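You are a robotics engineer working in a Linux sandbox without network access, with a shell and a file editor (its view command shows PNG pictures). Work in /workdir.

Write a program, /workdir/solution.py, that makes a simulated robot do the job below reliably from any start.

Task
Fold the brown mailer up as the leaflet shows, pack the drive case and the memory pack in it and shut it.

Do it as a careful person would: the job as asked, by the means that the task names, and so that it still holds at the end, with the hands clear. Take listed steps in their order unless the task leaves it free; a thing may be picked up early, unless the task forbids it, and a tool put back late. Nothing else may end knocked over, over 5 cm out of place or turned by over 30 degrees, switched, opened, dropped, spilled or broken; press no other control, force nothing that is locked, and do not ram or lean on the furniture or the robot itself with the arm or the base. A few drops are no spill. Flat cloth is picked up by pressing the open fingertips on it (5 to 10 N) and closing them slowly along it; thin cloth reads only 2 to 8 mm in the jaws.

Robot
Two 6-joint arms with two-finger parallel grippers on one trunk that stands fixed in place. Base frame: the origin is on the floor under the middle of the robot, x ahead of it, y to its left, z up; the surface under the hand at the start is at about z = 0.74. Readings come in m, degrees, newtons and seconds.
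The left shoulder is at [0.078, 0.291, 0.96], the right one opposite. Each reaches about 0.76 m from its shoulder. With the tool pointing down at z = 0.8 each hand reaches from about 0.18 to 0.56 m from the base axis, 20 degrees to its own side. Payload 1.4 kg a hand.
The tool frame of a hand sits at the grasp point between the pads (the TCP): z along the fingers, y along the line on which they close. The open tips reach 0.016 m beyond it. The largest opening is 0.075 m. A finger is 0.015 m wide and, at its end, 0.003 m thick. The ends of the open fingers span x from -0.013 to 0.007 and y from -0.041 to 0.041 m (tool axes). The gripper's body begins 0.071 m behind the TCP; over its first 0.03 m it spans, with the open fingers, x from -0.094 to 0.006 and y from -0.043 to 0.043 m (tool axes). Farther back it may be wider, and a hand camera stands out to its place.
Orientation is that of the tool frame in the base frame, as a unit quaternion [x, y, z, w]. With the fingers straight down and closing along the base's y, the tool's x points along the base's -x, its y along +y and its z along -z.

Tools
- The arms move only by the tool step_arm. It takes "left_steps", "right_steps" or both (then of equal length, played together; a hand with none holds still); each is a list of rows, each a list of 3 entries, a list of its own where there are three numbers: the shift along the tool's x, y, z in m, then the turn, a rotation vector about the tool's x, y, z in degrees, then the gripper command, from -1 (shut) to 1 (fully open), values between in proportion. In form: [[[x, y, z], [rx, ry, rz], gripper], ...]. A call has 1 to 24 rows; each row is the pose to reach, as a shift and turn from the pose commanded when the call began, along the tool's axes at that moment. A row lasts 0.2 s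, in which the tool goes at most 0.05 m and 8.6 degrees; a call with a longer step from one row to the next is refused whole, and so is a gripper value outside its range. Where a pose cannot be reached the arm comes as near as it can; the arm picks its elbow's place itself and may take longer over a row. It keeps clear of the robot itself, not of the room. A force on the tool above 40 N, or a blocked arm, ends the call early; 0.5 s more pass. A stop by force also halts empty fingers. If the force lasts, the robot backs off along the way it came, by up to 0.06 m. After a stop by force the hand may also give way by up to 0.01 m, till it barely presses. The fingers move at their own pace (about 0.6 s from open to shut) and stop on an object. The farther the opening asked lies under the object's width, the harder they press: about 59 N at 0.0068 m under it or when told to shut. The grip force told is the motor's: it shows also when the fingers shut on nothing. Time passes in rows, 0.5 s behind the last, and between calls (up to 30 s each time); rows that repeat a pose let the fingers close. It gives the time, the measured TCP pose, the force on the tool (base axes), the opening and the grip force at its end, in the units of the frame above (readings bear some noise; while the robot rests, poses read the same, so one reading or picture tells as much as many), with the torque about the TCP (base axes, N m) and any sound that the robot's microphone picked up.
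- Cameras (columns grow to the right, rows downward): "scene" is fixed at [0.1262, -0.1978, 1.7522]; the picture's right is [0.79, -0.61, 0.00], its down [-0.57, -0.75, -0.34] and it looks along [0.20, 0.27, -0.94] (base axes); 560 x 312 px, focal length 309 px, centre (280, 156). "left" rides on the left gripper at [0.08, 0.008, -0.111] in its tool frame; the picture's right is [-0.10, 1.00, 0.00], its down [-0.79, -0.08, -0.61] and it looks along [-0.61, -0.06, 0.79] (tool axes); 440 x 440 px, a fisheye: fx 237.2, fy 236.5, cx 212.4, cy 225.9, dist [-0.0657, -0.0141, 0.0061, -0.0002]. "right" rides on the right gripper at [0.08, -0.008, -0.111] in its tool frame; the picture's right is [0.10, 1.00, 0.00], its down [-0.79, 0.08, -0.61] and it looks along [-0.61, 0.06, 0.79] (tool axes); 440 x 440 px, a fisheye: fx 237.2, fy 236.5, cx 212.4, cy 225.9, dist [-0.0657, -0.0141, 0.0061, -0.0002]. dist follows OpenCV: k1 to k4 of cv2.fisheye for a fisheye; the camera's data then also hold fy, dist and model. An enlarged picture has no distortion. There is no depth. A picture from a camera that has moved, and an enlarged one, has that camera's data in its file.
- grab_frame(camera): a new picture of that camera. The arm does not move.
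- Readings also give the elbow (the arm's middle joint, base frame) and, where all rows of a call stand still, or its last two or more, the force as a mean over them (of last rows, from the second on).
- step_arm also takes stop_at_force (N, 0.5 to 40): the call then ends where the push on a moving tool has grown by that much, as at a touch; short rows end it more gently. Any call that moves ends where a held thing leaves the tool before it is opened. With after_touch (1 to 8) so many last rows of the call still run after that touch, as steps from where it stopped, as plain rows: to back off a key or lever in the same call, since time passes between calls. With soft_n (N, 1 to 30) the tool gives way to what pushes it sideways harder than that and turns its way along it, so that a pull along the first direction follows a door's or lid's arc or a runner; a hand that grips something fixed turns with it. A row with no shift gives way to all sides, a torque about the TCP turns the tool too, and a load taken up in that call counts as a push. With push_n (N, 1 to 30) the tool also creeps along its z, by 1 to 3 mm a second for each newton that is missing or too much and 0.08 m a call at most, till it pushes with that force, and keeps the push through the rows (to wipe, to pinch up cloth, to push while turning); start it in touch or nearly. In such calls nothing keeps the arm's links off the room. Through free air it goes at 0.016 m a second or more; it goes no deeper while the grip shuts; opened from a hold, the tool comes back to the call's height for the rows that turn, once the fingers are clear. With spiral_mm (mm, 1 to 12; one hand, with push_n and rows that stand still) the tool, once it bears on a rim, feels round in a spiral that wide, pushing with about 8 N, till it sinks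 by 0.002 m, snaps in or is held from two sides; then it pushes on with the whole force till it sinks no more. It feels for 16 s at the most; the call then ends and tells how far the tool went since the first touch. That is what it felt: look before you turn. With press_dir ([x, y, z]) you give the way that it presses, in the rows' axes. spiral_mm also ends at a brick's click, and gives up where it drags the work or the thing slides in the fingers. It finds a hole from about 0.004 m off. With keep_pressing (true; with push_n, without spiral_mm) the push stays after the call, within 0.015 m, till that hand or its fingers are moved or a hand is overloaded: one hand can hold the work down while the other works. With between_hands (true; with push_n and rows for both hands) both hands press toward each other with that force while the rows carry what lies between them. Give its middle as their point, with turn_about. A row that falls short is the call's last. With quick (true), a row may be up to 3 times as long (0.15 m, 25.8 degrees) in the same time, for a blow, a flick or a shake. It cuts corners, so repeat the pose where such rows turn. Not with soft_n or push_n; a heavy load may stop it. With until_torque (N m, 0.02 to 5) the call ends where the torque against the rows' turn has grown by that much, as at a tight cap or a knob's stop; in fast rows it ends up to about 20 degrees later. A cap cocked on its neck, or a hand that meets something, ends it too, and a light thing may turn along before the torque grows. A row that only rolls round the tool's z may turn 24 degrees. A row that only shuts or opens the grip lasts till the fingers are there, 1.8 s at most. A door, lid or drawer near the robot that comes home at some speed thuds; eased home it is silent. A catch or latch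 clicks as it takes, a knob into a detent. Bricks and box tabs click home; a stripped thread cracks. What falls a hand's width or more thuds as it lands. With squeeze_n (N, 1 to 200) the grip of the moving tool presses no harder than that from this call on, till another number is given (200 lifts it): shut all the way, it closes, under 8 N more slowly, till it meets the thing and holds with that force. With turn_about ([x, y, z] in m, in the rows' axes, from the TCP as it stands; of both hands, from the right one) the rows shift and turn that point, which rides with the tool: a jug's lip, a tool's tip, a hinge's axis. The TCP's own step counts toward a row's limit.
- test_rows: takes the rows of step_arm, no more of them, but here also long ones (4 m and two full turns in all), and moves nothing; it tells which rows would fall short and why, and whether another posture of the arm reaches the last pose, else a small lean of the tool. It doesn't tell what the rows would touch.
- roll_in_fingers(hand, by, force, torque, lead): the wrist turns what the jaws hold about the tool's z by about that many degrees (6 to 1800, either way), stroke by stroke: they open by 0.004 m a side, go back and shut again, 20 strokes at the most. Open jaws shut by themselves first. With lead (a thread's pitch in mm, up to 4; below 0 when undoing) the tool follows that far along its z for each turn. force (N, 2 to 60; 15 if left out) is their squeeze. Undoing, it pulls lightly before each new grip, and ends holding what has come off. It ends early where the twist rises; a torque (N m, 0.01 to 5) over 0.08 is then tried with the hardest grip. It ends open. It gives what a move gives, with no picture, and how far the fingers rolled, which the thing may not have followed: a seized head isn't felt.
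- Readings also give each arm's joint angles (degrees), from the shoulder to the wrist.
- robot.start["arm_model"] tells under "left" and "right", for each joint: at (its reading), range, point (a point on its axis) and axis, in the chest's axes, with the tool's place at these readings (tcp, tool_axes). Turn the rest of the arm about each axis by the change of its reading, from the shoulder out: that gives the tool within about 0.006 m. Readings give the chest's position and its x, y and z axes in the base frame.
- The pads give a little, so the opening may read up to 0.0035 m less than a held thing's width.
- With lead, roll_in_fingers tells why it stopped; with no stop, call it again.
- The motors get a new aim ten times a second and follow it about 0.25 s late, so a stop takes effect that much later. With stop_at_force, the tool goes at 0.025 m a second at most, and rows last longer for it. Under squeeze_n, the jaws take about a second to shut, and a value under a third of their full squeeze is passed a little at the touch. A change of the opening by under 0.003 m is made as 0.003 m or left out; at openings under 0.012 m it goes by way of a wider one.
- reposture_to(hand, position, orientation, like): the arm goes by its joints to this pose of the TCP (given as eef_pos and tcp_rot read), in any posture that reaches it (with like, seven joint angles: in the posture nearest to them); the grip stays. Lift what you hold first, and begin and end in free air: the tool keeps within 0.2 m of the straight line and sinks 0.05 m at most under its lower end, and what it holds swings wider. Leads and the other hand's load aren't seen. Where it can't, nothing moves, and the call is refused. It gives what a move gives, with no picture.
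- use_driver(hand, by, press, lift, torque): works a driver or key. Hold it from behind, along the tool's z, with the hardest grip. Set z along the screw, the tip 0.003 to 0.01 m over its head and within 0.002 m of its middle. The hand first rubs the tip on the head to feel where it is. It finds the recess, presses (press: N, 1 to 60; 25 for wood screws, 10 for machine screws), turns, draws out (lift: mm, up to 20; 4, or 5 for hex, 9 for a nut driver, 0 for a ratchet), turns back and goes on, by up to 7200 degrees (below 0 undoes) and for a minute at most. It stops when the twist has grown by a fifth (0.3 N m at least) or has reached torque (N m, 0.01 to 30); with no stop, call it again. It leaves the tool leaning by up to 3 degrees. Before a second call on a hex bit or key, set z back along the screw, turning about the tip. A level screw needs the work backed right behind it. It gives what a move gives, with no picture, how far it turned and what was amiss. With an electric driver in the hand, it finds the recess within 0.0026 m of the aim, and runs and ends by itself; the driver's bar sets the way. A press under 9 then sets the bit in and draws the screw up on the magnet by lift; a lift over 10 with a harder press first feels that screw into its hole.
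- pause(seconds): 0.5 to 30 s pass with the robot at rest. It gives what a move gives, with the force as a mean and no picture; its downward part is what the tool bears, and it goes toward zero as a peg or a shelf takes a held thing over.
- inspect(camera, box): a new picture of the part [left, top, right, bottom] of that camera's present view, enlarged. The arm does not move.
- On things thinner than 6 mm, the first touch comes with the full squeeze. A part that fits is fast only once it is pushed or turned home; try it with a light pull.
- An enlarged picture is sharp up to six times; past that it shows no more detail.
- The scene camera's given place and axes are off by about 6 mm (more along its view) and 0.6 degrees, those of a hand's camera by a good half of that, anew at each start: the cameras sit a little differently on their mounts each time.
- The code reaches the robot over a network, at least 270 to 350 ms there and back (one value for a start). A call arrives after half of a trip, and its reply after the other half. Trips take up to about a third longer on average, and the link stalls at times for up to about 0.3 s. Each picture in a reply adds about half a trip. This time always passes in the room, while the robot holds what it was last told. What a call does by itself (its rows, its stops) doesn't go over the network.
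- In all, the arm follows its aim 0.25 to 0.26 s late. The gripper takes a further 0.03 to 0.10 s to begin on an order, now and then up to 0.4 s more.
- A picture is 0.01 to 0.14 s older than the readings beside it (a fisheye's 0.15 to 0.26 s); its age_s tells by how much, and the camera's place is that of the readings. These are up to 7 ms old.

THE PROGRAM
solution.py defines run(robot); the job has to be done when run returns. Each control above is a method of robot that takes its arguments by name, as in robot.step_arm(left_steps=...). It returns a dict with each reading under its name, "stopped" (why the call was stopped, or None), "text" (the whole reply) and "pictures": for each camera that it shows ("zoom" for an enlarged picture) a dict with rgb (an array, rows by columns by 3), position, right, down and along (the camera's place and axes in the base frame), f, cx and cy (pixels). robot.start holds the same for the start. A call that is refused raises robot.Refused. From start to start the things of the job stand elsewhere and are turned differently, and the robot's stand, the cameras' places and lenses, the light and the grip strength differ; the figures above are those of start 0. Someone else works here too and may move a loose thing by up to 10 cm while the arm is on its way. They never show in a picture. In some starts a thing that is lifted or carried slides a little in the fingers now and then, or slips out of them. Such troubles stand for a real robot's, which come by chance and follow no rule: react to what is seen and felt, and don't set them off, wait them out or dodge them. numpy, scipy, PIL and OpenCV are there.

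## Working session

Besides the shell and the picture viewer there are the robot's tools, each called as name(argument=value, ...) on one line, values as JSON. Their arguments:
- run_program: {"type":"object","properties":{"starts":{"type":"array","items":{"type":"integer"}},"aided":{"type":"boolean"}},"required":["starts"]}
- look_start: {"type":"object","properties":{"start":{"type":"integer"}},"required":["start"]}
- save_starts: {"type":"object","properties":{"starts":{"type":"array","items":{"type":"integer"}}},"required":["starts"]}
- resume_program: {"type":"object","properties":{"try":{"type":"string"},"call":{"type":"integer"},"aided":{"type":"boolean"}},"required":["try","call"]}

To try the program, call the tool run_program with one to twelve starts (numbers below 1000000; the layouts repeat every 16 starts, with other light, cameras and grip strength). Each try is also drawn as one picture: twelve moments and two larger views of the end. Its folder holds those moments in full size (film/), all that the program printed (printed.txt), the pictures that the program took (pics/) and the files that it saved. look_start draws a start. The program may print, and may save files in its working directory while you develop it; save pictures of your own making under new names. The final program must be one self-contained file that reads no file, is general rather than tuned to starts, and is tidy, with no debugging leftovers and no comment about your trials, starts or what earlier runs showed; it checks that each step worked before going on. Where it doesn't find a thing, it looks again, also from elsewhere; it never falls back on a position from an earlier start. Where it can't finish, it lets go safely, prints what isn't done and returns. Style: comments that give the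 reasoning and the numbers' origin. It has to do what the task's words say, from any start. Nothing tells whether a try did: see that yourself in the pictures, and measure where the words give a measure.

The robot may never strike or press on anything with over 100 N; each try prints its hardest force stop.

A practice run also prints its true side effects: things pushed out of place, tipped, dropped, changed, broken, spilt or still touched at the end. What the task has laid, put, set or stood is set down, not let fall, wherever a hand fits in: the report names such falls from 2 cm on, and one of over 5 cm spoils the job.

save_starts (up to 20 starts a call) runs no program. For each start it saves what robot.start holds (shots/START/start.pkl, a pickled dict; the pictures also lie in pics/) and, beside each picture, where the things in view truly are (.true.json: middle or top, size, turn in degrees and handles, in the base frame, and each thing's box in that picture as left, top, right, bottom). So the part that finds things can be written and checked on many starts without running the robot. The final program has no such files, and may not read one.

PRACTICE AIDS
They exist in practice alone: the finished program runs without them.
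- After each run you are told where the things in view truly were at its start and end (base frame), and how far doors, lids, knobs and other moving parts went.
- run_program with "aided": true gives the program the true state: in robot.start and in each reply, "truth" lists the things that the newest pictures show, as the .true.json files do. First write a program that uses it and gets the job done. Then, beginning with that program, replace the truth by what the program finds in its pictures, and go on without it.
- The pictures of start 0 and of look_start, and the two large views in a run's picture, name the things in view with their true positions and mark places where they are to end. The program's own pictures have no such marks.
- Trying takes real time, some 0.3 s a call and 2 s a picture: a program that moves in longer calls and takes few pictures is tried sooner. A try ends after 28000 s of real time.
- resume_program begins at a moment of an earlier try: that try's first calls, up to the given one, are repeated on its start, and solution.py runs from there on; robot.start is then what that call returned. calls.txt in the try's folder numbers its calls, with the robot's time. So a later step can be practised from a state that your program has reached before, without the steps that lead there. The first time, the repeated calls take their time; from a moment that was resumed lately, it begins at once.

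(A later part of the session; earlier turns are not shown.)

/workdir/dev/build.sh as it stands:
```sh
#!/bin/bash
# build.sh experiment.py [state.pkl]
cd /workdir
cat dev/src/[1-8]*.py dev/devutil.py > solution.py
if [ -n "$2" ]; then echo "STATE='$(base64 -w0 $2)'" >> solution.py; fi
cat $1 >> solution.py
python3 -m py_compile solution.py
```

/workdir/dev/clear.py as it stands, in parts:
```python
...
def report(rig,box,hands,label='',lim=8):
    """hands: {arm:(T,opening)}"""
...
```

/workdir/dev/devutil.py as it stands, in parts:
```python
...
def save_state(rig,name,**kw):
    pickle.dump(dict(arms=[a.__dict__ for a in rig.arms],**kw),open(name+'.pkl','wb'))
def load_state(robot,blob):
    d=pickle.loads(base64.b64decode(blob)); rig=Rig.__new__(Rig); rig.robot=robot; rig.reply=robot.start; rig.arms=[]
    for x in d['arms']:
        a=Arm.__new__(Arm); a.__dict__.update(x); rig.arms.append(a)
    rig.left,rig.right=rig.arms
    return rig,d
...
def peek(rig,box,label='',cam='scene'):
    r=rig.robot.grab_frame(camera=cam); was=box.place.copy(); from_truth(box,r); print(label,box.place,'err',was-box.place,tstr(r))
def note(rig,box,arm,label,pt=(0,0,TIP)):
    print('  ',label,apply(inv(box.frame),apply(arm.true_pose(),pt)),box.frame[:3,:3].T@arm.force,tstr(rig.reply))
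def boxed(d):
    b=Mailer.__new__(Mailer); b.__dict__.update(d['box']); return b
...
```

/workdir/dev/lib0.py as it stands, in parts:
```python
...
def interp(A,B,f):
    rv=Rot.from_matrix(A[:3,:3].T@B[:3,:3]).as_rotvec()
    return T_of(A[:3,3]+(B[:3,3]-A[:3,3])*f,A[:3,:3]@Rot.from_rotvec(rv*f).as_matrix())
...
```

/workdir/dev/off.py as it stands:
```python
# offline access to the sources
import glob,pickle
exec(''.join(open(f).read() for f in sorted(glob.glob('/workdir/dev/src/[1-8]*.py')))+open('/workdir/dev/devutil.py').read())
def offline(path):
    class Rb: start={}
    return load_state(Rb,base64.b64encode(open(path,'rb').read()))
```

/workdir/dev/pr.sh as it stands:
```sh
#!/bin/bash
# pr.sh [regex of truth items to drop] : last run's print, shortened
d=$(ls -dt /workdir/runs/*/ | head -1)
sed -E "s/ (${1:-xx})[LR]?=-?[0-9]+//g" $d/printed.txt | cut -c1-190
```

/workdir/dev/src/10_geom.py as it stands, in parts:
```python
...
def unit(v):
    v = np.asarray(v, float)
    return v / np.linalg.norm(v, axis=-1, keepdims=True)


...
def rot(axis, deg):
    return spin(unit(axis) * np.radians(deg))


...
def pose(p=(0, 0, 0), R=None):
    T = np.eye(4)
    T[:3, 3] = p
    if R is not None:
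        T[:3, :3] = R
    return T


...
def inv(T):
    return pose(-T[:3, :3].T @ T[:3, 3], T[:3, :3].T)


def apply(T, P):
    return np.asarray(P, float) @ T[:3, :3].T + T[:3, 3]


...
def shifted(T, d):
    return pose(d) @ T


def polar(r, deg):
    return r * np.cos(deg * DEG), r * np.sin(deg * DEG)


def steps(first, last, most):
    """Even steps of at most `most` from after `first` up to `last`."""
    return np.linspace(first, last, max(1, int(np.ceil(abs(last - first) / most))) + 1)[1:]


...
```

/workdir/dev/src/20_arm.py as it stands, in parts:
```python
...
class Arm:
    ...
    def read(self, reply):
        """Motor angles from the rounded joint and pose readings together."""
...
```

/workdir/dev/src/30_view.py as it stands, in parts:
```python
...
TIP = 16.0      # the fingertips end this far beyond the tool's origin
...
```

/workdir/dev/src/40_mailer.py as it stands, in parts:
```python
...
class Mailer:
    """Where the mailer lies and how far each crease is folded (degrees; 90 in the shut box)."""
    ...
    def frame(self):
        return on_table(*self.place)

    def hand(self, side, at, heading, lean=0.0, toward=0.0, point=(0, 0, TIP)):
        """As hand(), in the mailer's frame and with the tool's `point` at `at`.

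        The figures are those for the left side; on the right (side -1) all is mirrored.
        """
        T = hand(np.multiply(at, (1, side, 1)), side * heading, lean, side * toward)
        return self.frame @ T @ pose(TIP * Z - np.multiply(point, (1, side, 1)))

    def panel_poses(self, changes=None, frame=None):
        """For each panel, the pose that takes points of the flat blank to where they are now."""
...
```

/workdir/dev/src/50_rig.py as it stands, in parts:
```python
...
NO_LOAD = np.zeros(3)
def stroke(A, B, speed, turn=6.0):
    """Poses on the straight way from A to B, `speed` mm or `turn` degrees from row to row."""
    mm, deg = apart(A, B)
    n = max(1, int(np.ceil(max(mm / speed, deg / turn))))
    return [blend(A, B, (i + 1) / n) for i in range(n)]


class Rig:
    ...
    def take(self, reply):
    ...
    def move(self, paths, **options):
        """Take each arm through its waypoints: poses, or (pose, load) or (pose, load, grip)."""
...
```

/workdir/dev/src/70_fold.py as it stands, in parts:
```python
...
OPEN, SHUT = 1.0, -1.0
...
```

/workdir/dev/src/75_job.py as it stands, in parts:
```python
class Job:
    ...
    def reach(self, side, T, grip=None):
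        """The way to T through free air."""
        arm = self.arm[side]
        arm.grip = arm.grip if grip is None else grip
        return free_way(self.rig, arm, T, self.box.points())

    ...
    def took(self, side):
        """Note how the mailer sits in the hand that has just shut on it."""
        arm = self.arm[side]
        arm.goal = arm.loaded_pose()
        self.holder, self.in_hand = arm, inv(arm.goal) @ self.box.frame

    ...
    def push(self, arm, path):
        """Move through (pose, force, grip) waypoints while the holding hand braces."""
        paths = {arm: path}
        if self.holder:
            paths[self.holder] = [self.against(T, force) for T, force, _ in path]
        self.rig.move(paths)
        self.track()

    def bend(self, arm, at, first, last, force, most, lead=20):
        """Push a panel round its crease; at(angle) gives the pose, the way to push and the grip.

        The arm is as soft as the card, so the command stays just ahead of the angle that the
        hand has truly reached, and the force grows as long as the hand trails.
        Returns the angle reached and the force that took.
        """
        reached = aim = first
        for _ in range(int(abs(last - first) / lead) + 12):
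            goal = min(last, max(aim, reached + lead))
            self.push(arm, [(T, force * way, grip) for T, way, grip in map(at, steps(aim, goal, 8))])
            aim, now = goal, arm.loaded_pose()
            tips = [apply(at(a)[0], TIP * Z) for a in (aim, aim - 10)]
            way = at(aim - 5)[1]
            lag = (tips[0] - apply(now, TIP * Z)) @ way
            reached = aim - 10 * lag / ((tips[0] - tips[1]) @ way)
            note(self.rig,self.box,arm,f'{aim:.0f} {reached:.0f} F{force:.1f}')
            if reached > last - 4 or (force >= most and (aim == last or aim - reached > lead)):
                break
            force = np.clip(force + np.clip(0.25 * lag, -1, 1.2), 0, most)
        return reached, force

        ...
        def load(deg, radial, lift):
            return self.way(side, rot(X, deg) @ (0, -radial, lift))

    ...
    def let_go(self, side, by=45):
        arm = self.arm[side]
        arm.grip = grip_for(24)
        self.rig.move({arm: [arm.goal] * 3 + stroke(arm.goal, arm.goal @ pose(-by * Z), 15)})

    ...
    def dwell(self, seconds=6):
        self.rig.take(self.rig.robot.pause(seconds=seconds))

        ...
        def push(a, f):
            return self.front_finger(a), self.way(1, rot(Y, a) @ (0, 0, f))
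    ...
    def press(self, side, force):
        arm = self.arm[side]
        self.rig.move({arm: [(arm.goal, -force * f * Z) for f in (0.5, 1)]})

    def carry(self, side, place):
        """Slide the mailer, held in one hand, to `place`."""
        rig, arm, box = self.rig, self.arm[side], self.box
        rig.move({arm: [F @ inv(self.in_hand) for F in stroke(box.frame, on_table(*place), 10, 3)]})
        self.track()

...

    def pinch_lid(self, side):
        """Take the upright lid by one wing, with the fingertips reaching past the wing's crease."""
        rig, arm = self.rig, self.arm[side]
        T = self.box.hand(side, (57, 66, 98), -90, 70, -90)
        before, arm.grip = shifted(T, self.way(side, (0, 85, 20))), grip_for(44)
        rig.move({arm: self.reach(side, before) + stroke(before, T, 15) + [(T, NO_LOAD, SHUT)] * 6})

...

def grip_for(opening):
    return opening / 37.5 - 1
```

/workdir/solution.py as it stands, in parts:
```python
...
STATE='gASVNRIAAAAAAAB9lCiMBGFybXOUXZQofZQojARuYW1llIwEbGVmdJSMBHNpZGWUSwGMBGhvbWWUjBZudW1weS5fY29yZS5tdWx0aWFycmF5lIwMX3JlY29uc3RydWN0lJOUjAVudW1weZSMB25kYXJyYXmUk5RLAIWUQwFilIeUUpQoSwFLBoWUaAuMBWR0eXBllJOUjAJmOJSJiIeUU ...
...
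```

View /workdir/start0/pics/000_scene.png

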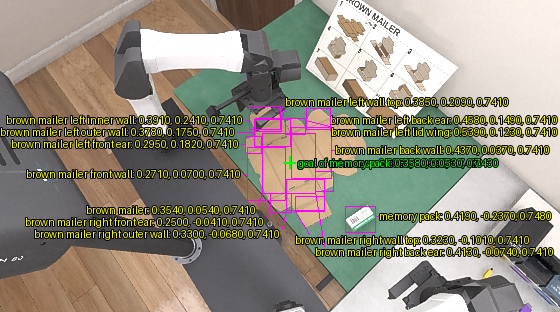

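View /workdir/pics/leaf.png

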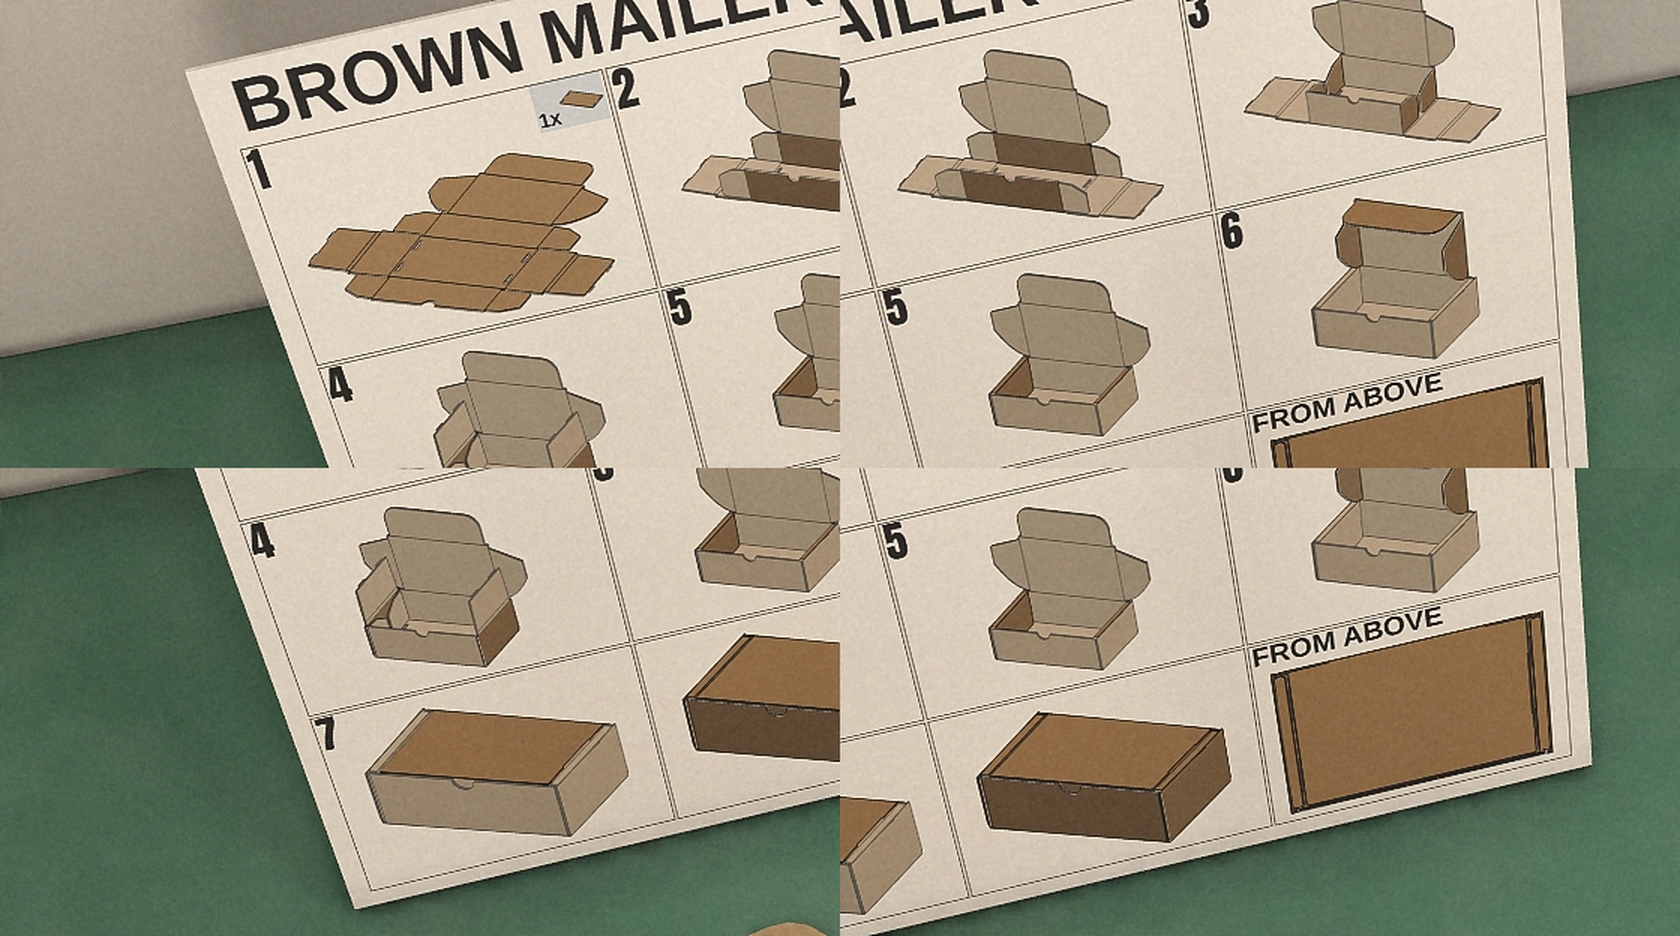

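View /workdir/runs/056_start3/film.png

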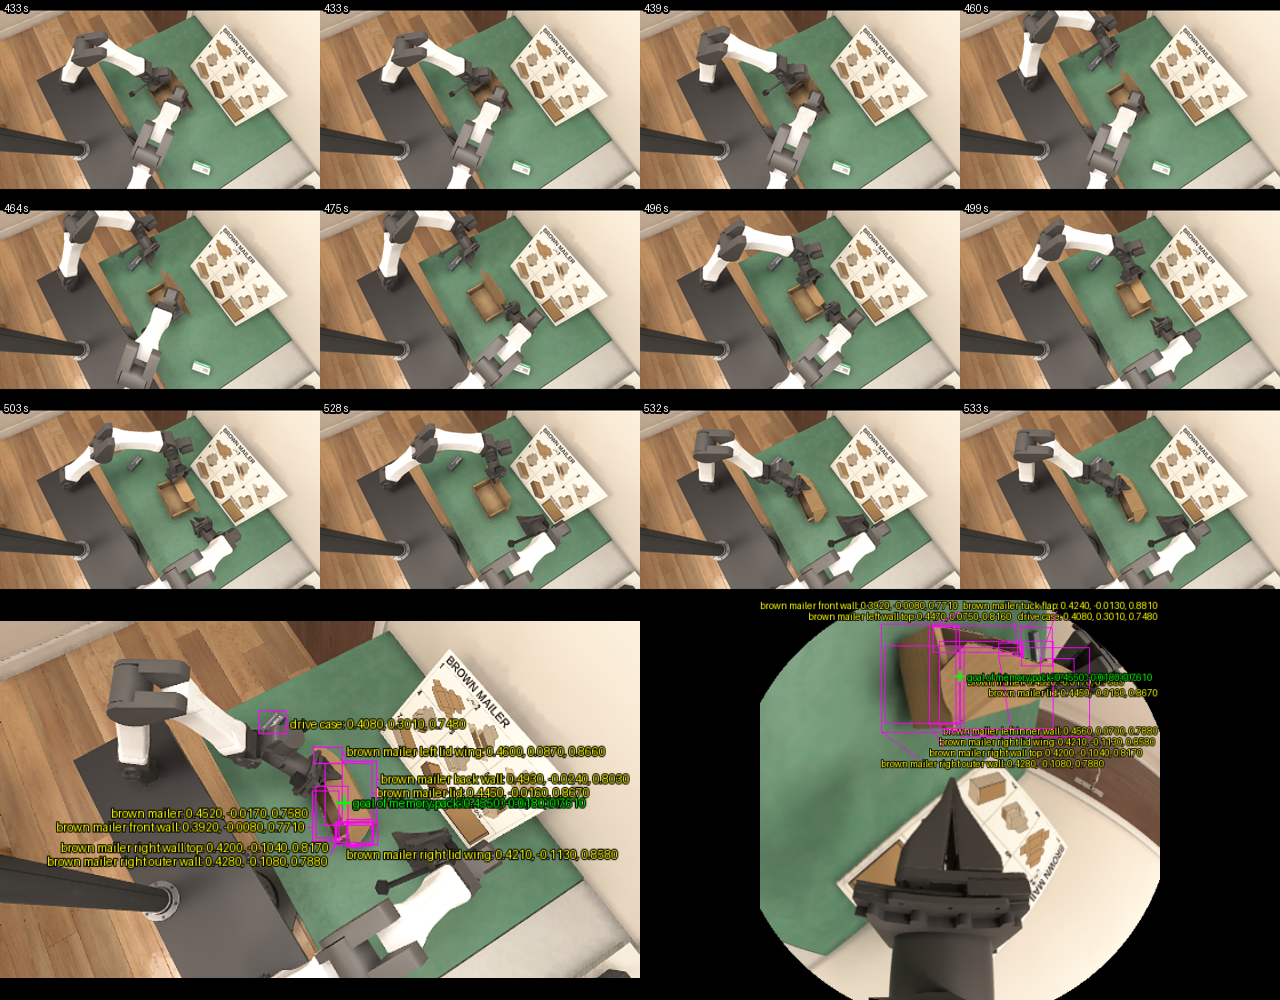

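```bash
cd /workdir && python3 - <<'E'
import json
for s in (0,3,7):
    t=json.load(open(f'shots/{s}/pics/000_scene.true.json')) if 0 else None
import glob
f=glob.glob('shots/3/**/*scene*.true.json',recursive=True); print(f)
t=json.load(open(f[0]))
for x in (t if isinstance(t,list) else t.get('things',t)):
    if 'mailer' not in x['name'] or x['name'] in('brown mailer','brown mailer lid','mailer leaflet'): print(x)
E
cat dev/p9.py | head -40
```

```text
['shots/3/pics/000_scene.true.json']
{'name': 'brown mailer', 'centre': [0.383, -0.011, 0.741], 'size': [0.186, 0.108, 0.003], 'yaw': -83.0, 'tilt': 0, 'foot_top_z': [0.74, 0.743], 'box': [249, 140, 313, 205]}
{'name': 'drive case', 'centre': [0.408, 0.301, 0.748], 'size': [0.104, 0.038, 0.016], 'yaw': -161.0, 'tilt': 0, 'foot_top_z': [0.74, 0.756]}
{'name': 'memory pack', 'centre': [0.384, -0.375, 0.748], 'size': [0.084, 0.044, 0.017], 'yaw': -52.0, 'tilt': 0, 'foot_top_z': [0.74, 0.757], 'box': [336, 262, 369, 288]}
exec(open('/workdir/dev/off.py').read()); exec(open('/workdir/dev/clear.py').read())
rig,d=offline('/workdir/runs/054_start3/s6.pkl'); L,R=rig.arms; box=boxed(d); J=Job(rig,box)
base={(k,s):90 for k in ('outer','top','inner','front ear','back ear') for s in (1,-1)}; base.update(front=90,back=88)
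box.place[:]=(400,0,0); box.fold.update(base); box.fold['wing',1]=68
H=box.hand(-1,(57,66,98),-90,70,-90)
T,_,g=J.flap_hand(0,40,20); report(rig,box,{L:(shifted(T,J.way(1,(0,20,35))),52)},'before')
for a in (0,45,90,120,150):
    box.fold['flap']=a; T,_,g=J.flap_hand(a,40,np.interp(a, (0, 90, 130), (5, 3, 0)))
    report(rig,box,{R:(H,3),L:(T,37.5*(g+1))},f'flap {a}')
box.fold['flap']=172
H=box.hand(1,apply(box.panel_poses(None, np.eye(4))["lid"], (219.5 - 36, 25, 2 * THICK)), -90, 45, -90)
for a in (0,45,90,120):
    box.fold['wing',-1]=a
    report(rig,box,{L:(H,9),R:(J.wing_push(-1,a)[0],0)},f'wing {a}')
box.fold['wing',-1]=68; P0=box.panel_poses()['lid']
for a in (0,20,35,45,55):
    box.fold['lid']=a; T=box.panel_poses()['lid']@inv(P0)@H; report(rig,box,{L:(T,9),R:(J.lid_push(a)[0],0)},f'lid {a}')
    report(rig,box,{L:(T@pose(-55*Z),50)},f'   out')
box.fold['flap']=110
for a in (70,90):
    box.fold['lid']=a; report(rig,box,{R:(J.lid_push(a)[0],0)},f'lid {a}')
```

```bash
cd /workdir && python3 - <<'E'
import re
s=open('dev/src/75_job.py').read()
a=s.index('    def pinch_lid(self, side):'); b=s.index('def grip_for')
s=s[:a].rstrip()+'\n\n\n'+s[b:]
open('dev/src/75_job.py','w').write(s)
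E
cat > dev/src/78_lid.py <<'E'


class Lid(Job):
    UPRIGHT = Mailer((0, 0, 0)).panel_poses({"back": 90}, np.eye(4))["lid"]

    def on_lid(self, T, deg=None):
        """Carry a pose given for the upright lid along to where the lid leans."""
        lid = self.box.panel_poses(None if deg is None else {"lid": deg})["lid"]
        return lid @ inv(self.box.frame @ self.UPRIGHT) @ T

    def pinch_lid(self, side):
        """Take the upright lid by one wing, with the fingertips reaching past the wing's crease."""
        rig, arm = self.rig, self.arm[side]
        T = self.on_lid(self.box.hand(side, (54, 66, 98), -90, 70, -90))
        before, arm.grip = shifted(T, self.way(side, (0, 85, 20))), grip_for(44)
        rig.move({arm: self.reach(side, before) + stroke(before, T, 15) + [(T, NO_LOAD, SHUT)] * 6})

    def straddle(self, panel, ahead, past, opening):
        """An open hand at a wing or the flap; its near pad ends `ahead` of the lid, `past` the crease."""
        side, at, lean = (1, (54 - ahead, 35, 167 - past), 40) if panel == "flap" else \
            (panel[1], (54 - ahead, 82 - past, 108), 70)
        return self.on_lid(self.box.hand(side, at, -90, lean, -90, (0, -opening / 2, TIP)))

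    def crack_at(self, panel, deg, final, clear=0.0):
        """Pose, way to push and grip; from 125 degrees on, the hand goes straight in, 1 mm a degree."""
        arc = min(deg, 125)
        (out, ahead), (back, behind) = polar(41, arc), polar(1, arc - 90)
        off = clear + np.interp(deg, (0, 90, 125), (6, 3, 1.4))
        past, ahead = deg - arc - out - off * back, ahead + off * behind
        ahead = np.interp(deg, (125, 150), (ahead, final - 1.4))
        opening = np.interp(deg, (100, 125, 150), (56, 42, final))
        T = self.straddle(panel, ahead, past, opening)
        way = self.straddle(panel, ahead - behind * (deg < 125), past + back, opening) - T
        return T, unit(way[:3, 3]), grip_for(opening)

    def crack(self, panel, final, force, most):
        side = 1 if panel == "flap" else panel[1]
        rig, arm = self.rig, self.arm[side]
        first, _, arm.grip = self.crack_at(panel, 0, final, 16)
        before = first @ pose(-40 * Z)
        rig.move({arm: self.reach(side, before) + stroke(before, first, 15)
                  + [first, self.crack_at(panel, 0, final, 6)[0]]})
        return self.bend(arm, lambda a: self.crack_at(panel, a, final), 0, 150, force, most)

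    def off(self, panel, final):
        """Open the hand that squeezes a wing or the flap, and draw it off."""
        arm = self.arm[1 if panel == "flap" else panel[1]]
        rows = [(self.straddle(panel, a, p, g), NO_LOAD, grip_for(g)) for a, p, g in (
            (final, 48, final + 2), (45, 48, 52), (60, 46, 70), (60, 40, 70), (60, 20, 70), (60, 0, 70), (60, -25, 70),
            (60, -50, 70))]
        self.push(arm, rows)

    def tuck_hand(self, deg, depth, opening, roll):
        """The left hand's far pad on the lid, `depth` from the flap's crease, rolled forward by `roll`."""
        lid = self.box.panel_poses({"lid": deg})["lid"]
        at = apply(lid, (219.5 - depth, 35, 0))
        T = self.box.hand(1, (0, 0, 0), -90, 40, -90)
        R = rot(self.way(1, -Y), roll) @ T[:3, :3]
        return pose(at - R @ (0, opening / 2, TIP), R), lid[:3, 2], grip_for(opening)
E
cat > dev/p10.py <<'E'
exec(open('/workdir/dev/off.py').read()); exec(open('/workdir/dev/clear.py').read())
rig,d=offline('/workdir/runs/054_start3/s6.pkl'); L,R=rig.arms; box=boxed(d); J=Lid(rig,box)
base={(k,s):90 for k in ('outer','top','inner','front ear','back ear') for s in (1,-1)}; base.update(front=90,back=89,lid=0,flap=0)
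box.place[:]=(400,0,0); box.fold.update(base)
H=J.on_lid(box.hand(-1,(54,66,98),-90,70,-90))
g=lambda x:(x[0],37.5*(x[2]+1))
for a in (0,45,90,125,150):
    box.fold['wing',1]=min(a,145); report(rig,box,{R:(H,3),L:g(J.crack_at(('wing',1),a,32))},f'wingL {a}')
box.fold['wing',1]=88
report(rig,box,{L:(J.straddle(('wing',1),60,46,70),70)},'off')
for a in (0,45,90,125,150):
    box.fold['flap']=min(a,145); report(rig,box,{R:(H,3),L:g(J.crack_at('flap',a,32))},f'flap {a}')
box.fold['flap']=172
H=J.straddle('flap',8,45,9.5)
for a in (0,45,90,125,150):
    box.fold['wing',-1]=min(a,145); report(rig,box,{L:(H,9.5),R:g(J.crack_at(('wing',-1),a,32))},f'wingR {a}')
box.fold['wing',-1]=88
for a,fl,dp,op,ro in ((0,172,45,9.5,0),(30,172,45,9.5,30),(52,172,45,9.5,52),(55,125,30,30,28),(66,116,30,33,32),(68,100,30,70,0),(90,90,25,70,0)):
    box.fold['lid']=a; box.fold['flap']=fl; report(rig,box,{L:g(J.tuck_hand(a,dp,op,ro))},f'lid {a}')
E
python3 dev/p10.py
```

```text
wingL 0 | R q=[11, 37, 106, 8, 23, -60] tip(lid:0) fing(lid:0,wingR:0) | L q=[3, 44, 89, 39, 20, -81] tip(wingL:1) fing(wingL:0) | hands 186 links 301
wingL 45 | R q=[11, 37, 106, 8, 23, -60] tip(lid:0) fing(lid:0,wingR:0) | L q=[4, 38, 101, 29, 20, -77] tip(wingL:0) fing(wingL:3) | hands 178 links 293
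wingL 90 | R q=[11, 37, 106, 8, 23, -60] tip(lid:0) fing(lid:0,wingR:0) | L q=[9, 34, 109, 14, 21, -65] tip(wingL:0) fing(wingL:6) | hands 148 links 264
wingL 125 | R q=[11, 37, 106, 8, 23, -60] tip(lid:0) fing(lid:0,wingR:0) | L q=[12, 33, 111, 4, 23, -56] tip(wingL:0) fing(lid:6,wingL:4) | hands 123 links 240
wingL 150 | R q=[11, 37, 106, 8, 23, -60] tip(lid:0) fing(lid:0,wingR:0) | L q=[16, 34, 111, -4, 24, -49] tip(lid:0,wingL:0) fing(lid:0,flap:0,wingL:0) | hands 98 links 216
off | L q=[16, 32, 115, -6, 25, -48]
flap 0 | R q=[11, 37, 106, 8, 23, -60] tip(lid:0) fing(lid:0,wingR:0) | L q=[23, 43, 53, 64, 52, -60] tip(flap:1) fing(flap:0) | hands 127 links 201
flap 45 | R q=[11, 37, 106, 8, 23, -60] tip(lid:0) fing(lid:0,wingR:0) | L q=[24, 34, 70, 56, 53, -58] tip(flap:0) fing(flap:3) | hands 126 links 199
flap 90 | R q=[11, 37, 106, 8, 23, -60] tip(lid:0) fing(lid:0,wingR:0) | L q=[25, 31, 81, 47, 53, -57] tip(flap:0) fing(flap:5) | hands 117 links 191
flap 125 | R q=[11, 37, 106, 8, 23, -60] tip(lid:0) fing(lid:0,wingR:0) | L q=[25, 32, 86, 41, 53, -57] tip(flap:0) fing(lid:6,flap:3) | hands 106 links 183
flap 150 | R q=[11, 37, 106, 8, 23, -60] tip(lid:0) fing(lid:0,flap:7,wingR:0) | L q=[25, 33, 90, 36, 53, -57] tip(lid:0,flap:0) fing(lid:0,flap:0,wingL:3) | hands 98 links 177
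wingR 0 | L q=[25, 35, 86, 38, 53, -58] tip(lid:0,flap:0) fing(lid:0,flap:0,wingL:4) | R q=[2, 44, 88, 40, 20, -82] tip(wingR:1) fing(wingR:0) | hands 153 links 229
wingR 45 | L q=[25, 35, 86, 38, 53, -58] tip(lid:0,flap:0) fing(lid:0,flap:0,wingL:4) | R q=[4, 38, 100, 30, 21, -77] tip(wingR:0) fing(wingR:3) | hands 145 links 222
wingR 90 | L q=[25, 35, 86, 38, 53, -58] tip(lid:0,flap:0) fing(lid:0,flap:0,wingL:4) | R q=[8, 34, 108, 15, 22, -65] tip(wingR:0) fing(wingR:6) | hands 116 links 193
wingR 125 | L q=[25, 35, 86, 38, 53, -58] tip(lid:0,flap:0) fing(lid:0,flap:0,wingL:4) | R q=[12, 33, 110, 5, 23, -57] tip(wingR:0) fing(lid:6,flap:8,wingR:4) | hands 90 links 168
wingR 150 | L q=[25, 35, 86, 38, 53, -58] tip(lid:0,flap:0) fing(lid:0,flap:0,wingL:4) | R q=[16, 34, 111, -3, 25, -49] tip(lid:0,wingR:0) fing(lid:0,flap:0,wingR:0) | hands 65 links 144
lid 0 | L q=[25, 34, 87, 37, 53, -58] tip(lid:0,flap:0) fing(lid:0,flap:0,wingL:4)
lid 30 | L q=[33, 15, 129, -12, 70, -59] tip(lid:0,flap:0) fing(lid:0,flap:0,wingL:4)
lid 52 | L q=[41, 20, 149, -54, 84, -65] tip(lid:0,flap:0) fing(lid:0,flap:0,wingL:4)
lid 55 | L q=[37, 11, 136, -15, 72, -55] tip(lid:0,flap:0) fing(lid:2,flap:1)
lid 66 | L q=[39, 13, 142, -26, 75, -55] tip(lid:0,flap:0) fing(lid:2,flap:1)
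lid 68 | L q=[32, 19, 118, 16, 56, -50] tip(lid:0) fing(lid:3)
lid 90 | L q=[33, 21, 124, 9, 56, -49] tip(lid:0) fing(lid:3)
```

```bash
cd /workdir && cat >> dev/src/78_lid.py <<'E'

    def wing_finger(self, deg, clear=0.0, lid=None):
        """The right hand's shut fingers on the outside of the right wing."""
        changes = {("wing", -1): deg, "lid": self.box.fold["lid"] if lid is None else lid}
        P = self.box.panel_poses(changes, np.eye(4))["wing", -1]
        at = apply(P, (180, -121, -clear - np.interp(deg, (0, 90), (7, 2)))) * (1, -1, 1)
        return self.box.hand(-1, at, -90, 65, -90), self.box.frame[:3, :3] @ P[:3, 2], SHUT
E
cat > dev/e32.py <<'E'
def run(robot):
    rig,d=load_state(robot,STATE); L,R=rig.arms; box=boxed(d); J=Lid(rig,box); rig.take(robot.start)
    J.let_go(1,70); J.took(-1)
    J.carry(-1,(410,0,0)); J.let_go(-1,70); J.holder=None; peek(rig,box,'free')
    J.pinch_lid(-1); peek(rig,box,f'lid {R.opening}'); J.took(-1); J.press(-1,5)
    save_state(rig,'s7',box=box.__dict__)
    J.crack(('wing',1),32,3,8); print(L.opening)
    J.push(L,[(L.goal,NO_LOAD,L.grip)]*2); J.dwell(6); note(rig,box,L,f'dwelt {L.opening}')
    J.off(('wing',1),32); peek(rig,box,'wing')
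    if not 80<box.fold['wing',1]<97: return
    save_state(rig,'s8',box=box.__dict__)
    J.crack('flap',32,4.5,10)
    J.push(L,[(J.straddle('flap',g-1.4,45,g),NO_LOAD,SHUT) for g in (32,24,16,9,9,9)]); peek(rig,box,f'flap {L.opening}')
    if not 2<L.opening<14: return
    T=R.goal; rig.move({R:[T,T]+[(T,NO_LOAD,grip_for(20))]*3+stroke(T,shifted(T,J.way(-1,(0,90,20))),20)}); peek(rig,box,'R off')
    J.took(1); J.press(1,6)
    first=J.wing_finger(0,16)[0]; before=first@pose(-40*Z)
    rig.move({R:J.reach(-1,before,SHUT)+stroke(before,first,15)+[first,J.wing_finger(0,6)[0]]})
    _,f=J.bend(R,J.wing_finger,0,105,3,7); peek(rig,box,'wing')
    save_state(rig,'s9',box=box.__dict__)
    H=inv(box.panel_poses()['lid'])@L.goal
    for aa in (steps(0,16,4),steps(16,32,4),steps(32,50,4)):
        rig.move({L:[(box.panel_poses({'lid':a})['lid']@H,-6*Z) for a in aa],R:[(T,2.5*w) for T,w,_ in (J.wing_finger(103,0,a) for a in aa)]}); note(rig,box,R,aa[-1])
    rig.move({R:stroke(R.goal,shifted(R.goal,J.way(-1,(0,90,40))),15)}); peek(rig,box,'leant')
    if box.fold['lid']<38: return
    save_state(rig,'s10',box=box.__dict__)
    J.holder=None
    def rows(*rs): 
        out=[]
        for r,f in rs:
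            T,w,g=J.tuck_hand(*r); out.append((T,f*w,g))
        return out
    J.push(L,rows(((52,43,16,48),3),((53,40,22,42),3),((54,36,27,36),3),((55,32,30,30),3),((55,30,30,28),3))); note(rig,box,L,f'55 {L.opening}')
    J.push(L,rows(((59,30,31,29),4),((63,30,32,31),4),((66,30,33,32),4))); note(rig,box,L,f'66 {L.opening}')
    J.push(L,rows(*[((67,30,g,r),4) for g,r in ((35,25),(40,18),(50,10),(60,4),(70,0),(70,0))])); note(rig,box,L,f'open {L.opening}')
    J.bend(L,lambda a:J.tuck_hand(a,27,70,0),67,94,4,12,10)
    J.dwell(8); note(rig,box,L,'dwelt')
    rig.move({L:[(L.goal,-3*Z),L.goal]+stroke(L.goal,shifted(L.goal,70*Z),8)}); peek(rig,box,'free')
    J.dwell(10); peek(rig,box,'later')
E
dev/build.sh dev/e32.py runs/054_start3/s6.pkl && cat > /tmp/t.py <<'E'
exec(open('/workdir/dev/p10.py').read().split('H=J.on_lid')[0]); g=lambda x:(x[0],37.5*(x[2]+1))
box.fold['flap']=172; box.fold['wing',1]=88
for a,l in ((0,0),(45,0),(103,0),(103,25),(103,50)):
    box.fold['wing',-1]=a; box.fold['lid']=l; report(rig,box,{L:(J.straddle('flap',8,45,9.5),9.5),R:g(J.wing_finger(a))},f'wingR {a}')
E
python3 /tmp/t.py
```

```text
wingR 0 | L q=[25, 35, 86, 38, 53, -58] tip(lid:0,flap:0) fing(lid:0,flap:0,wingL:4) | R q=[4, 35, 96, 38, 26, -79] fing(wingR:2) | hands 146 links 214
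wingR 45 | L q=[25, 35, 86, 38, 53, -58] tip(lid:0,flap:0) fing(lid:0,flap:0,wingL:4) | R q=[6, 29, 107, 30, 26, -75] tip(wingR:1) fing(wingR:3) | hands 139 links 206
wingR 103 | L q=[25, 35, 86, 38, 53, -58] tip(lid:0,flap:0) fing(lid:0,flap:0,wingL:4) | R q=[12, 25, 114, 16, 28, -63] tip(wingR:0) fing(wingR:4) | hands 102 links 170
wingR 103 | L q=[31, 17, 122, -2, 66, -58] tip(lid:0,flap:0) fing(lid:0,flap:0,wingL:4) | R q=[13, 24, 122, 7, 28, -61] tip(wingR:0) fing(wingR:2) | hands 102 links 170
wingR 103 | L q=[40, 18, 147, -47, 82, -64] tip(lid:0,flap:0) fing(lid:0,flap:0,wingL:4) | R q=[13, 27, 128, -2, 28, -60] tip(wingR:0) fing(lid:6,wingR:1) | hands 103 links 177
```

resume_program(try="054_start3", call=184, aided=true)

```text
start 3: the program ran to its end; ended at 569 s after 64 calls; force stops 0; side effects: none; picture: runs/057_start3/film.png
truly, at the start (base frame, m): brown mailer middle [0.383, -0.011, 0.741], turned -83.0 degrees; drive case middle [0.408, 0.301, 0.748], turned -161.0 degrees; brown mailer inside top [0.387, -0.011, 0.743], turned -83.0 degrees; memory pack middle [0.384, -0.375, 0.748], turned -52.0 degrees; brown mailer right inner wall middle [0.408, -0.201, 0.741], turned to 0.0 degrees (shut 90.0, open 0.0); brown mailer right wall top middle [0.404, -0.168, 0.741], turned to 0.0 degrees (shut 90.0, open 0.0); brown mailer right front ear middle [0.316, -0.135, 0.741], turned to -0.0 degrees (shut 90.0, open 0.0); brown mailer right outer wall middle [0.4, -0.134, 0.741], turned to -0.0 degrees (shut 90.0, open 0.0); brown mailer left front ear middle [0.286, 0.091, 0.741], turned to -0.0 degrees (shut 90.0, open 0.0); brown mailer right back ear middle [0.481, -0.113, 0.741], turned to 0.0 degrees (shut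 90.0, open 0.0); brown mailer left outer wall middle [0.367, 0.112, 0.741], turned to -0.0 degrees (shut 90.0, open 0.0); brown mailer left wall top middle [0.363, 0.145, 0.741], turned to 0.0 degrees (shut 90.0, open 0.0); brown mailer left inner wall middle [0.358, 0.178, 0.741], turned to 0.0 degrees (shut 90.0, open 0.0); brown mailer front wall middle [0.3, -0.022, 0.741], turned to 0.0 degrees (shut 90.0, open 0.0); brown mailer back wall middle [0.467, 0.0, 0.741], turned to -0.0 degrees (shut 90.0, open 0.0); brown mailer left back ear middle [0.451, 0.112, 0.741], turned to 0.0 degrees (shut 90.0, open 0.0)
truly, at the end (base frame, m): brown mailer middle [0.345, -0.014, 0.742], turned -89.0 degrees; drive case middle [0.408, 0.301, 0.748], turned -161.0 degrees; brown mailer inside top [0.349, -0.014, 0.743], turned -89.0 degrees; memory pack middle [0.384, -0.375, 0.748], turned -52.0 degrees; brown mailer tuck flap middle [0.346, -0.014, 0.891], turned to 101.2 degrees (shut 90.0, open 0.0); brown mailer right lid wing middle [0.37, -0.111, 0.849], turned to 48.2 degrees (shut 90.0, open 0.0); brown mailer lid middle [0.385, -0.014, 0.853], turned to 16.1 degrees (shut 90.0, open 0.0); brown mailer left wall top middle [0.344, 0.076, 0.802], turned to 94.9 degrees (shut 90.0, open 0.0); brown mailer right wall top middle [0.346, -0.105, 0.803], turned to 84.2 degrees (shut 90.0, open 0.0); brown mailer right outer wall middle [0.346, -0.108, 0.772], turned to 89.6 degrees (shut 90.0, open 0.0); brown mailer right inner wall middle [0.346, -0.101, 0.773], turned to 95.0 degrees (shut 90.0, open 0.0); brown mailer left inner wall middle [0.344, 0.072, 0.772], turned to 84.4 degrees (shut 90.0, open 0.0); brown mailer left outer wall middle [0.344, 0.079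, 0.772], turned to 89.6 degrees (shut 90.0, open 0.0); brown mailer left front ear middle [0.314, 0.075, 0.77], turned to 89.5 degrees (shut 90.0, open 0.0); brown mailer back wall middle [0.399, -0.014, 0.772], turned to 89.7 degrees (shut 90.0, open 0.0); brown mailer front wall middle [0.291, -0.015, 0.772], turned to 90.5 degrees (shut 90.0, open 0.0)
truly, parts that move: brown mailer right inner wall turns from 90 (shut) to 0 (open) degrees: 0 at the start, 0 to 99.6 on the way, 95 at the end; brown mailer right wall top turns from 90 (shut) to 0 (open) degrees: 0 at the start, 0 to 84.2 on the way, 84.2 at the end; brown mailer right front ear turns from 90 (shut) to 0 (open) degrees: -0 at the start, -0 to 89.5 on the way, 89.5 at the end; brown mailer right outer wall turns from 90 (shut) to 0 (open) degrees: -0 at the start, -0 to 89.7 on the way, 89.6 at the end; brown mailer left front ear turns from 90 (shut) to 0 (open) degrees: -0 at the start, -0 to 89.9 on the way, 89.5 at the end; brown mailer right back ear turns from 90 (shut) to 0 (open) degrees: 0 at the start, 0 to 0 on the way, 0 at the end; brown mailer left outer wall turns from 90 (shut) to 0 (open) degrees: -0 at the start, -0 to 90.4 on the way, 89.6 at the end; brown mailer left wall top turns from 90 (shut) to 0 (open) degrees: 0 at the start, 0 to 96.9 on the way, 94.9 at the end
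=0
   150 165 F6.0 [ 38.2  45.5 103.7] [ 2.  -0.1  3.2] [416 1 742 y-1 t0] lid=-2 flap=146 wingL=79
flap 9.5 [400.9   4.4   0.2] err [ 0.9 -2.6 -0.5] [411 3 744 y0 t1] flap=172 wingL=45
R off [400.9  -2.   -0.2] err [-0.   6.4  0.4] [411 -4 748 y0 t1] wingR=-1
   20 30 F3.0 [  38.8 -122.6  124.7] [ 3.9 -1.3 -1. ] [407 1 745 y0 t3] lid=1 wingR=23
   50 43 F2.0 [  34.9 -111.3  126.7] [ 4.  -2.4 -1.4] [406 2 744 y-1 t2] lid=-0 wingR=36
   63 65 F3.2 [  22.3 -102.3  126.9] [ 0.9 -2.  -0.7] [406 2 743 y-1 t2] wingR=61
   85 92 F2.8 [ 12.7 -84.3 129.2] [ 0.1 -2.8 -0.5] [406 2 743 y-1 t2] wingR=86
   105 105 F1.8 [ 18.2 -75.4 129.7] [-0.9 -2.1  0.5] [406 2 743 y-1 t2] wingR=100
wing [395.9   3.6  -0.6] err [ 2.3 -3.6 -0.2] [406 2 743 y-1 t2] 
   16.0 [ -2.  -73.8 115.1] [ 2.3 -1.1 -0.7] [406 3 742 y0 t0] back=91 lid=12 wingR=105
   32.0 [-14.  -73.1  99.5] [-1.4 -1.   1.5] [407 4 742 y1 t1] lid=26 topL=96 innerL=84 wingL=43
   50.0 [-20.9 -72.6  78.2] [-0.6 -1.1  1.9] [427 -8 756 y-1 t14] lid=32 topL=97 innerL=82 wingL=33 wingR=108
leant [404.3  -1.7  -0.1] err [-8.4  5.3 -0.5] [414 -3 746 y0 t5] lid=42 topL=96 innerL=84 wingL=12 wingR=88
   55 30.4 [-31.9  38.   88.4] [ 0.4 -0.3 -0.4] [360 -11 742 y0 t0] lid=25 flap=150 wingL=35 wingR=84
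   66 31.099999999999998 [-34.8  37.6  82.2] [1.1 0.7 7. ] [356 -11 742 y0 t0] lid=27 flap=148 wingR=85
   open 69.6 [-58.   40.4  84.6] [-2.5 -0.3  3.2] [344 -14 742 y1 t0] lid=14 flap=108 wingL=37 wingR=61
   77 73 F4.0 [-55.6  38.   82.6] [-1.7  3.5 10.5] [345 -15 744 y1 t2] lid=18
   83 73 F5.2 [-54.5  36.9  81.7] [-1.9  4.5 14.7] [346 -16 745 y1 t3] lid=20 topR=83
   83 73 F6.4 [-54.9  36.6  81.3] [-1.   4.4 14.9] [346 -16 744 y1 t3] wingR=59
   83 73 F7.6 [-55.1  36.7  80.7] [-1.1  3.7 14.1] [346 -16 744 y1 t3] back=90
   83 73 F8.8 [-55.   36.9  80.6] [-1.5  4.1 16.1] [346 -16 744 y1 t3] wingR=58
   83 73 F10.0 [-55.3  37.4  80. ] [-2.1  3.3 16.9] [346 -16 744 y1 t3] lid=21
   83 73 F11.2 [-55.2  37.5  79.2] [-3.   3.6 20.9] [346 -16 745 y1 t3] wingR=56
   83 73 F12.0 [-56.   37.9  78.7] [-2.2  4.8 19.5] [346 -16 745 y1 t3] lid=22
   83 73 F12.0 [-55.7  37.7  78.8] [-1.8  3.3 18.1] [346 -16 745 y1 t4] wingR=55
   83 73 F12.0 [-55.6  37.8  78.7] [-1.6  3.  18.2] [346 -16 745 y1 t4] 
   dwelt [-54.4  37.6  78.5] [-1.2  3.8 17.5] [346 -16 746 y1 t4] lid=24 topR=84 wingR=49
free [335.  -12.9   0.9] err [69.4 11.2 -1. ] [345 -14 742 y1 t0] lid=16 flap=101 innerR=95
later [335.  -12.9   0.9] err [0. 0. 0.] [345 -14 742 y1 t0]
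```

```bash
cd /workdir && dev/pr.sh | head -32; cat runs/057_start3/calls.txt | tail -66 | cut -c1-60 | head -30
```

```text
free [413.9   1.7  -0.2] err [0.9 1.2 0.1] [424 0 741 y0 t0] front=91 back=89 feL=90 outerL=90 topL=81 innerL=98 wingL=1 feR=90 outerR=90 topR=81 innerR=98
lid 2.1 [410.7   1.4  -0.7] err [3.2 0.3 0.6] [421 0 742 y-1 t0] 
   20 26 F3.0 [ 66.7 123.3 100.9] [ 4.6  0.2 -0.9] [420 -1 742 y0 t0] wingL=20
   46 40 F2.0 [ 60.1 113.9 102.5] [ 3.6  2.4 -0.6] [420 -1 742 y0 t0] wingL=37
   60 71 F3.1 [ 40.  103.2 103.7] [-1.1  0.7 -0.5] [420 -1 742 y0 t0] wingL=65
   91 92 F2.1 [ 43.   83.5 105.8] [2.3 2.2 0. ] [420 -1 742 y0 t0] back=90 wingL=89
   112 112 F1.9 [ 40.4  68.1 106.4] [ 1.1  1.9 -0.6] [420 -1 742 y0 t0] wingL=111
   132 134 F1.8 [ 38.   50.9 105.8] [ 2.   1.5 -0.6] [420 -1 741 y-1 t0] wingL=132
   150 148 F1.5 [ 39.   36.8 105.5] [-1.1  1.3 -0.4] [419 -1 742 y-1 t0] wingL=145
32.5
   dwelt 32.5 [ 40.2  37.1 105.3] [0.7 0.8 1.1] [419 0 742 y-1 t0] 
wing [408.9   1.3  -0.5] err [-0.7  0.1 -0.3] [419 0 742 y-1 t0] wingL=86
   20 21 F4.5 [ 72.   37.4 202. ] [5.  0.5 0.5] [420 -1 742 y0 t0] lid=1 flap=12 wingR=1
   41 22 F4.4 [ 69.9  36.6 201.8] [ 8.4 -1.1  5. ] [421 -1 741 y1 t0] flap=13
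   42 29 F5.6 [ 66.3  37.  200.8] [5.2 0.7 4.3] [420 -1 742 y1 t0] flap=16
   49 43 F6.8 [ 56.3  36.8 195.1] [ 7.8 -1.   5.1] [420 -1 742 y1 t0] flap=35
   63 82 F8.0 [ 39.1  38.8 173. ] [ 6.7 -1.4  4. ] [420 -1 742 y1 t0] flap=81
   102 131 F7.0 [ 31.7  45.9 136.4] [-0.1 -0.8  3.9] [421 1 742 y-1 t0] lid=-1 flap=110 wingR=0
   150 165 F6.0 [ 38.2  45.5 103.7] [ 2.  -0.1  3.2] [416 1 742 y-1 t0] lid=-2 flap=146 wingL=79
flap 9.5 [400.9   4.4   0.2] err [ 0.9 -2.6 -0.5] [411 3 744 y0 t1] flap=172 wingL=45
R off [400.9  -2.   -0.2] err [-0.   6.4  0.4] [411 -4 748 y0 t1] wingR=-1
   20 30 F3.0 [  38.8 -122.6  124.7] [ 3.9 -1.3 -1. ] [407 1 745 y0 t3] lid=1 wingR=23
   50 43 F2.0 [  34.9 -111.3  126.7] [ 4.  -2.4 -1.4] [406 2 744 y-1 t2] lid=-0 wingR=36
   63 65 F3.2 [  22.3 -102.3  126.9] [ 0.9 -2.  -0.7] [406 2 743 y-1 t2] wingR=61
   85 92 F2.8 [ 12.7 -84.3 129.2] [ 0.1 -2.8 -0.5] [406 2 743 y-1 t2] wingR=86
   105 105 F1.8 [ 18.2 -75.4 129.7] [-0.9 -2.1  0.5] [406 2 743 y-1 t2] wingR=100
wing [395.9   3.6  -0.6] err [ 2.3 -3.6 -0.2] [406 2 743 y-1 t2] 
   16.0 [ -2.  -73.8 115.1] [ 2.3 -1.1 -0.7] [406 3 742 y0 t0] back=91 lid=12 wingR=105
   32.0 [-14.  -73.1  99.5] [-1.4 -1.   1.5] [407 4 742 y1 t1] lid=26 topL=96 innerL=84 wingL=43
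   50.0 [-20.9 -72.6  78.2] [-0.6 -1.1  1.9] [427 -8 756 y-1 t14] lid=32 topL=97 innerL=82 wingL=33 wingR=108
leant [404.3  -1.7  -0.1] err [-8.4  5.3 -0.5] [414 -3 746 y0 t5] lid=42 topL=96 innerL=84 wingL=12 wingR=88
   55 30.4 [-31.9  38.   88.4] [ 0.4 -0.3 -0.4] [360 -11 742 y0 t0] lid=25 flap=150 wingL=35 wingR=84
183 432.8 s step_arm
184 433.2 s grab_frame
185 436.0 s step_arm
186 437.4 s step_arm
187 440.0 s step_arm
188 440.4 s grab_frame
189 446.5 s step_arm
190 450.8 s step_arm
191 451.3 s grab_frame
192 452.8 s step_arm
193 458.8 s step_arm
194 461.3 s step_arm
195 462.8 s step_arm
196 464.5 s step_arm
197 465.9 s step_arm
198 467.7 s step_arm
199 469.2 s step_arm
200 470.6 s step_arm
201 472.1 s step_arm
202 473.4 s step_arm
203 480.3 s pause
204 482.9 s step_arm
205 483.2 s grab_frame
206 489.2 s step_arm
207 490.7 s step_arm
208 492.2 s step_arm
209 493.3 s step_arm
210 494.4 s step_arm
211 495.7 s step_arm
212 498.2 s step_arm
```

```bash
cd /workdir && sed -i 's/force = np.clip(force + np.clip(0.25 \* lag, -1, 1.2), 0, most)/force = np.clip(force + min(0.25 * lag, 1.2), 1, most)/' dev/src/75_job.py && sed -i 's/(1, (54 - ahead, 35, 167 - past), 40)/(1, (54 - ahead, 18, 167 - past), 36)/; s/(219.5 - depth, 35, 0)/(219.5 - depth, 18, 0)/; s/self.box.hand(1, (0, 0, 0), -90, 40, -90)/self.box.hand(1, (0, 0, 0), -90, 36, -90)/' dev/src/78_lid.py && python3 - <<'E'
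s=open('/workdir/dev/e32.py').read().split('\n')
i=[k for k,l in enumerate(s) if "'s8'" in l][0]
s=s[:2]+["    J.took(-1); J.press(-1,5)"]+s[i+1:]
t='\n'.join(s).replace("J.crack('flap',32,4.5,10)","J.crack('flap',32,5.5,10)").replace("if box.fold['lid']<38: return","if box.fold['lid']<38 or box.fold['wing',1]<80: return").replace("if not 2<L.opening<14: return","if not 2<L.opening<14 or box.fold['wing',1]<80: return")
open('/workdir/dev/e33.py','w').write(t)
E
dev/build.sh dev/e33.py runs/057_start3/s8.pkl; python3 /tmp/t.py; python3 dev/p10.py | grep -E "^(flap|lid)"
```

```text
wingR 0 | L q=[28, 37, 80, 42, 57, -55] tip(lid:0,flap:0) fing(lid:0,flap:0) | R q=[4, 35, 96, 38, 26, -79] fing(wingR:2) | hands 122 links 185
wingR 45 | L q=[28, 37, 80, 42, 57, -55] tip(lid:0,flap:0) fing(lid:0,flap:0) | R q=[6, 29, 107, 30, 26, -75] tip(wingR:1) fing(wingR:3) | hands 115 links 179
wingR 103 | L q=[28, 37, 80, 42, 57, -55] tip(lid:0,flap:0) fing(lid:0,flap:0) | R q=[12, 25, 114, 16, 28, -63] tip(wingR:0) fing(wingR:4) | hands 78 links 144
wingR 103 | L q=[35, 19, 117, 1, 72, -55] tip(lid:0,flap:0) fing(lid:0,flap:0) | R q=[13, 24, 122, 7, 28, -61] tip(wingR:0) fing(wingR:2) | hands 78 links 144
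wingR 103 | L q=[44, 19, 142, -43, 90, -61] tip(lid:0,flap:0) fing(lid:0,flap:0) | R q=[13, 27, 128, -2, 28, -60] tip(wingR:0) fing(lid:6,wingR:1) | hands 78 links 152
flap 0 | R q=[11, 37, 106, 8, 23, -60] tip(lid:0) fing(lid:0,wingR:0) | L q=[26, 47, 43, 70, 57, -58] tip(flap:1) fing(flap:0) | hands 109 links 177
flap 45 | R q=[11, 37, 106, 8, 23, -60] tip(lid:0) fing(lid:0,wingR:0) | L q=[28, 37, 63, 59, 57, -56] tip(flap:0) fing(flap:3) | hands 108 links 175
flap 90 | R q=[11, 37, 106, 8, 23, -60] tip(lid:0) fing(lid:0,wingR:0) | L q=[29, 34, 75, 50, 58, -55] tip(flap:0) fing(flap:6) | hands 101 links 167
flap 125 | R q=[11, 37, 106, 8, 23, -60] tip(lid:0) fing(lid:0,wingR:0) | L q=[29, 34, 80, 45, 58, -55] tip(flap:0) fing(lid:6,flap:4) | hands 89 links 158
flap 150 | R q=[11, 37, 106, 8, 23, -60] tip(lid:0) fing(lid:0,flap:7,wingR:0) | L q=[29, 35, 84, 39, 58, -55] tip(lid:0,flap:0) fing(lid:0,flap:0) | hands 79 links 152
lid 0 | L q=[28, 37, 82, 40, 58, -55] tip(lid:0,flap:0) fing(lid:0,flap:0)
lid 30 | L q=[37, 17, 124, -8, 76, -56] tip(lid:0,flap:0) fing(lid:0,flap:0)
lid 52 | L q=[45, 21, 144, -48, 92, -63] tip(lid:0,flap:0) fing(lid:0,flap:0)
lid 55 | L q=[41, 13, 131, -11, 78, -52] tip(lid:0,flap:0) fing(lid:2,flap:2)
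lid 66 | L q=[44, 14, 137, -21, 82, -52] tip(lid:0,flap:0) fing(lid:2,flap:2)
lid 68 | L q=[36, 21, 113, 20, 61, -47] tip(lid:0) fing(lid:4)
lid 90 | L q=[37, 23, 118, 12, 61, -46] tip(lid:0) fing(lid:4)
```

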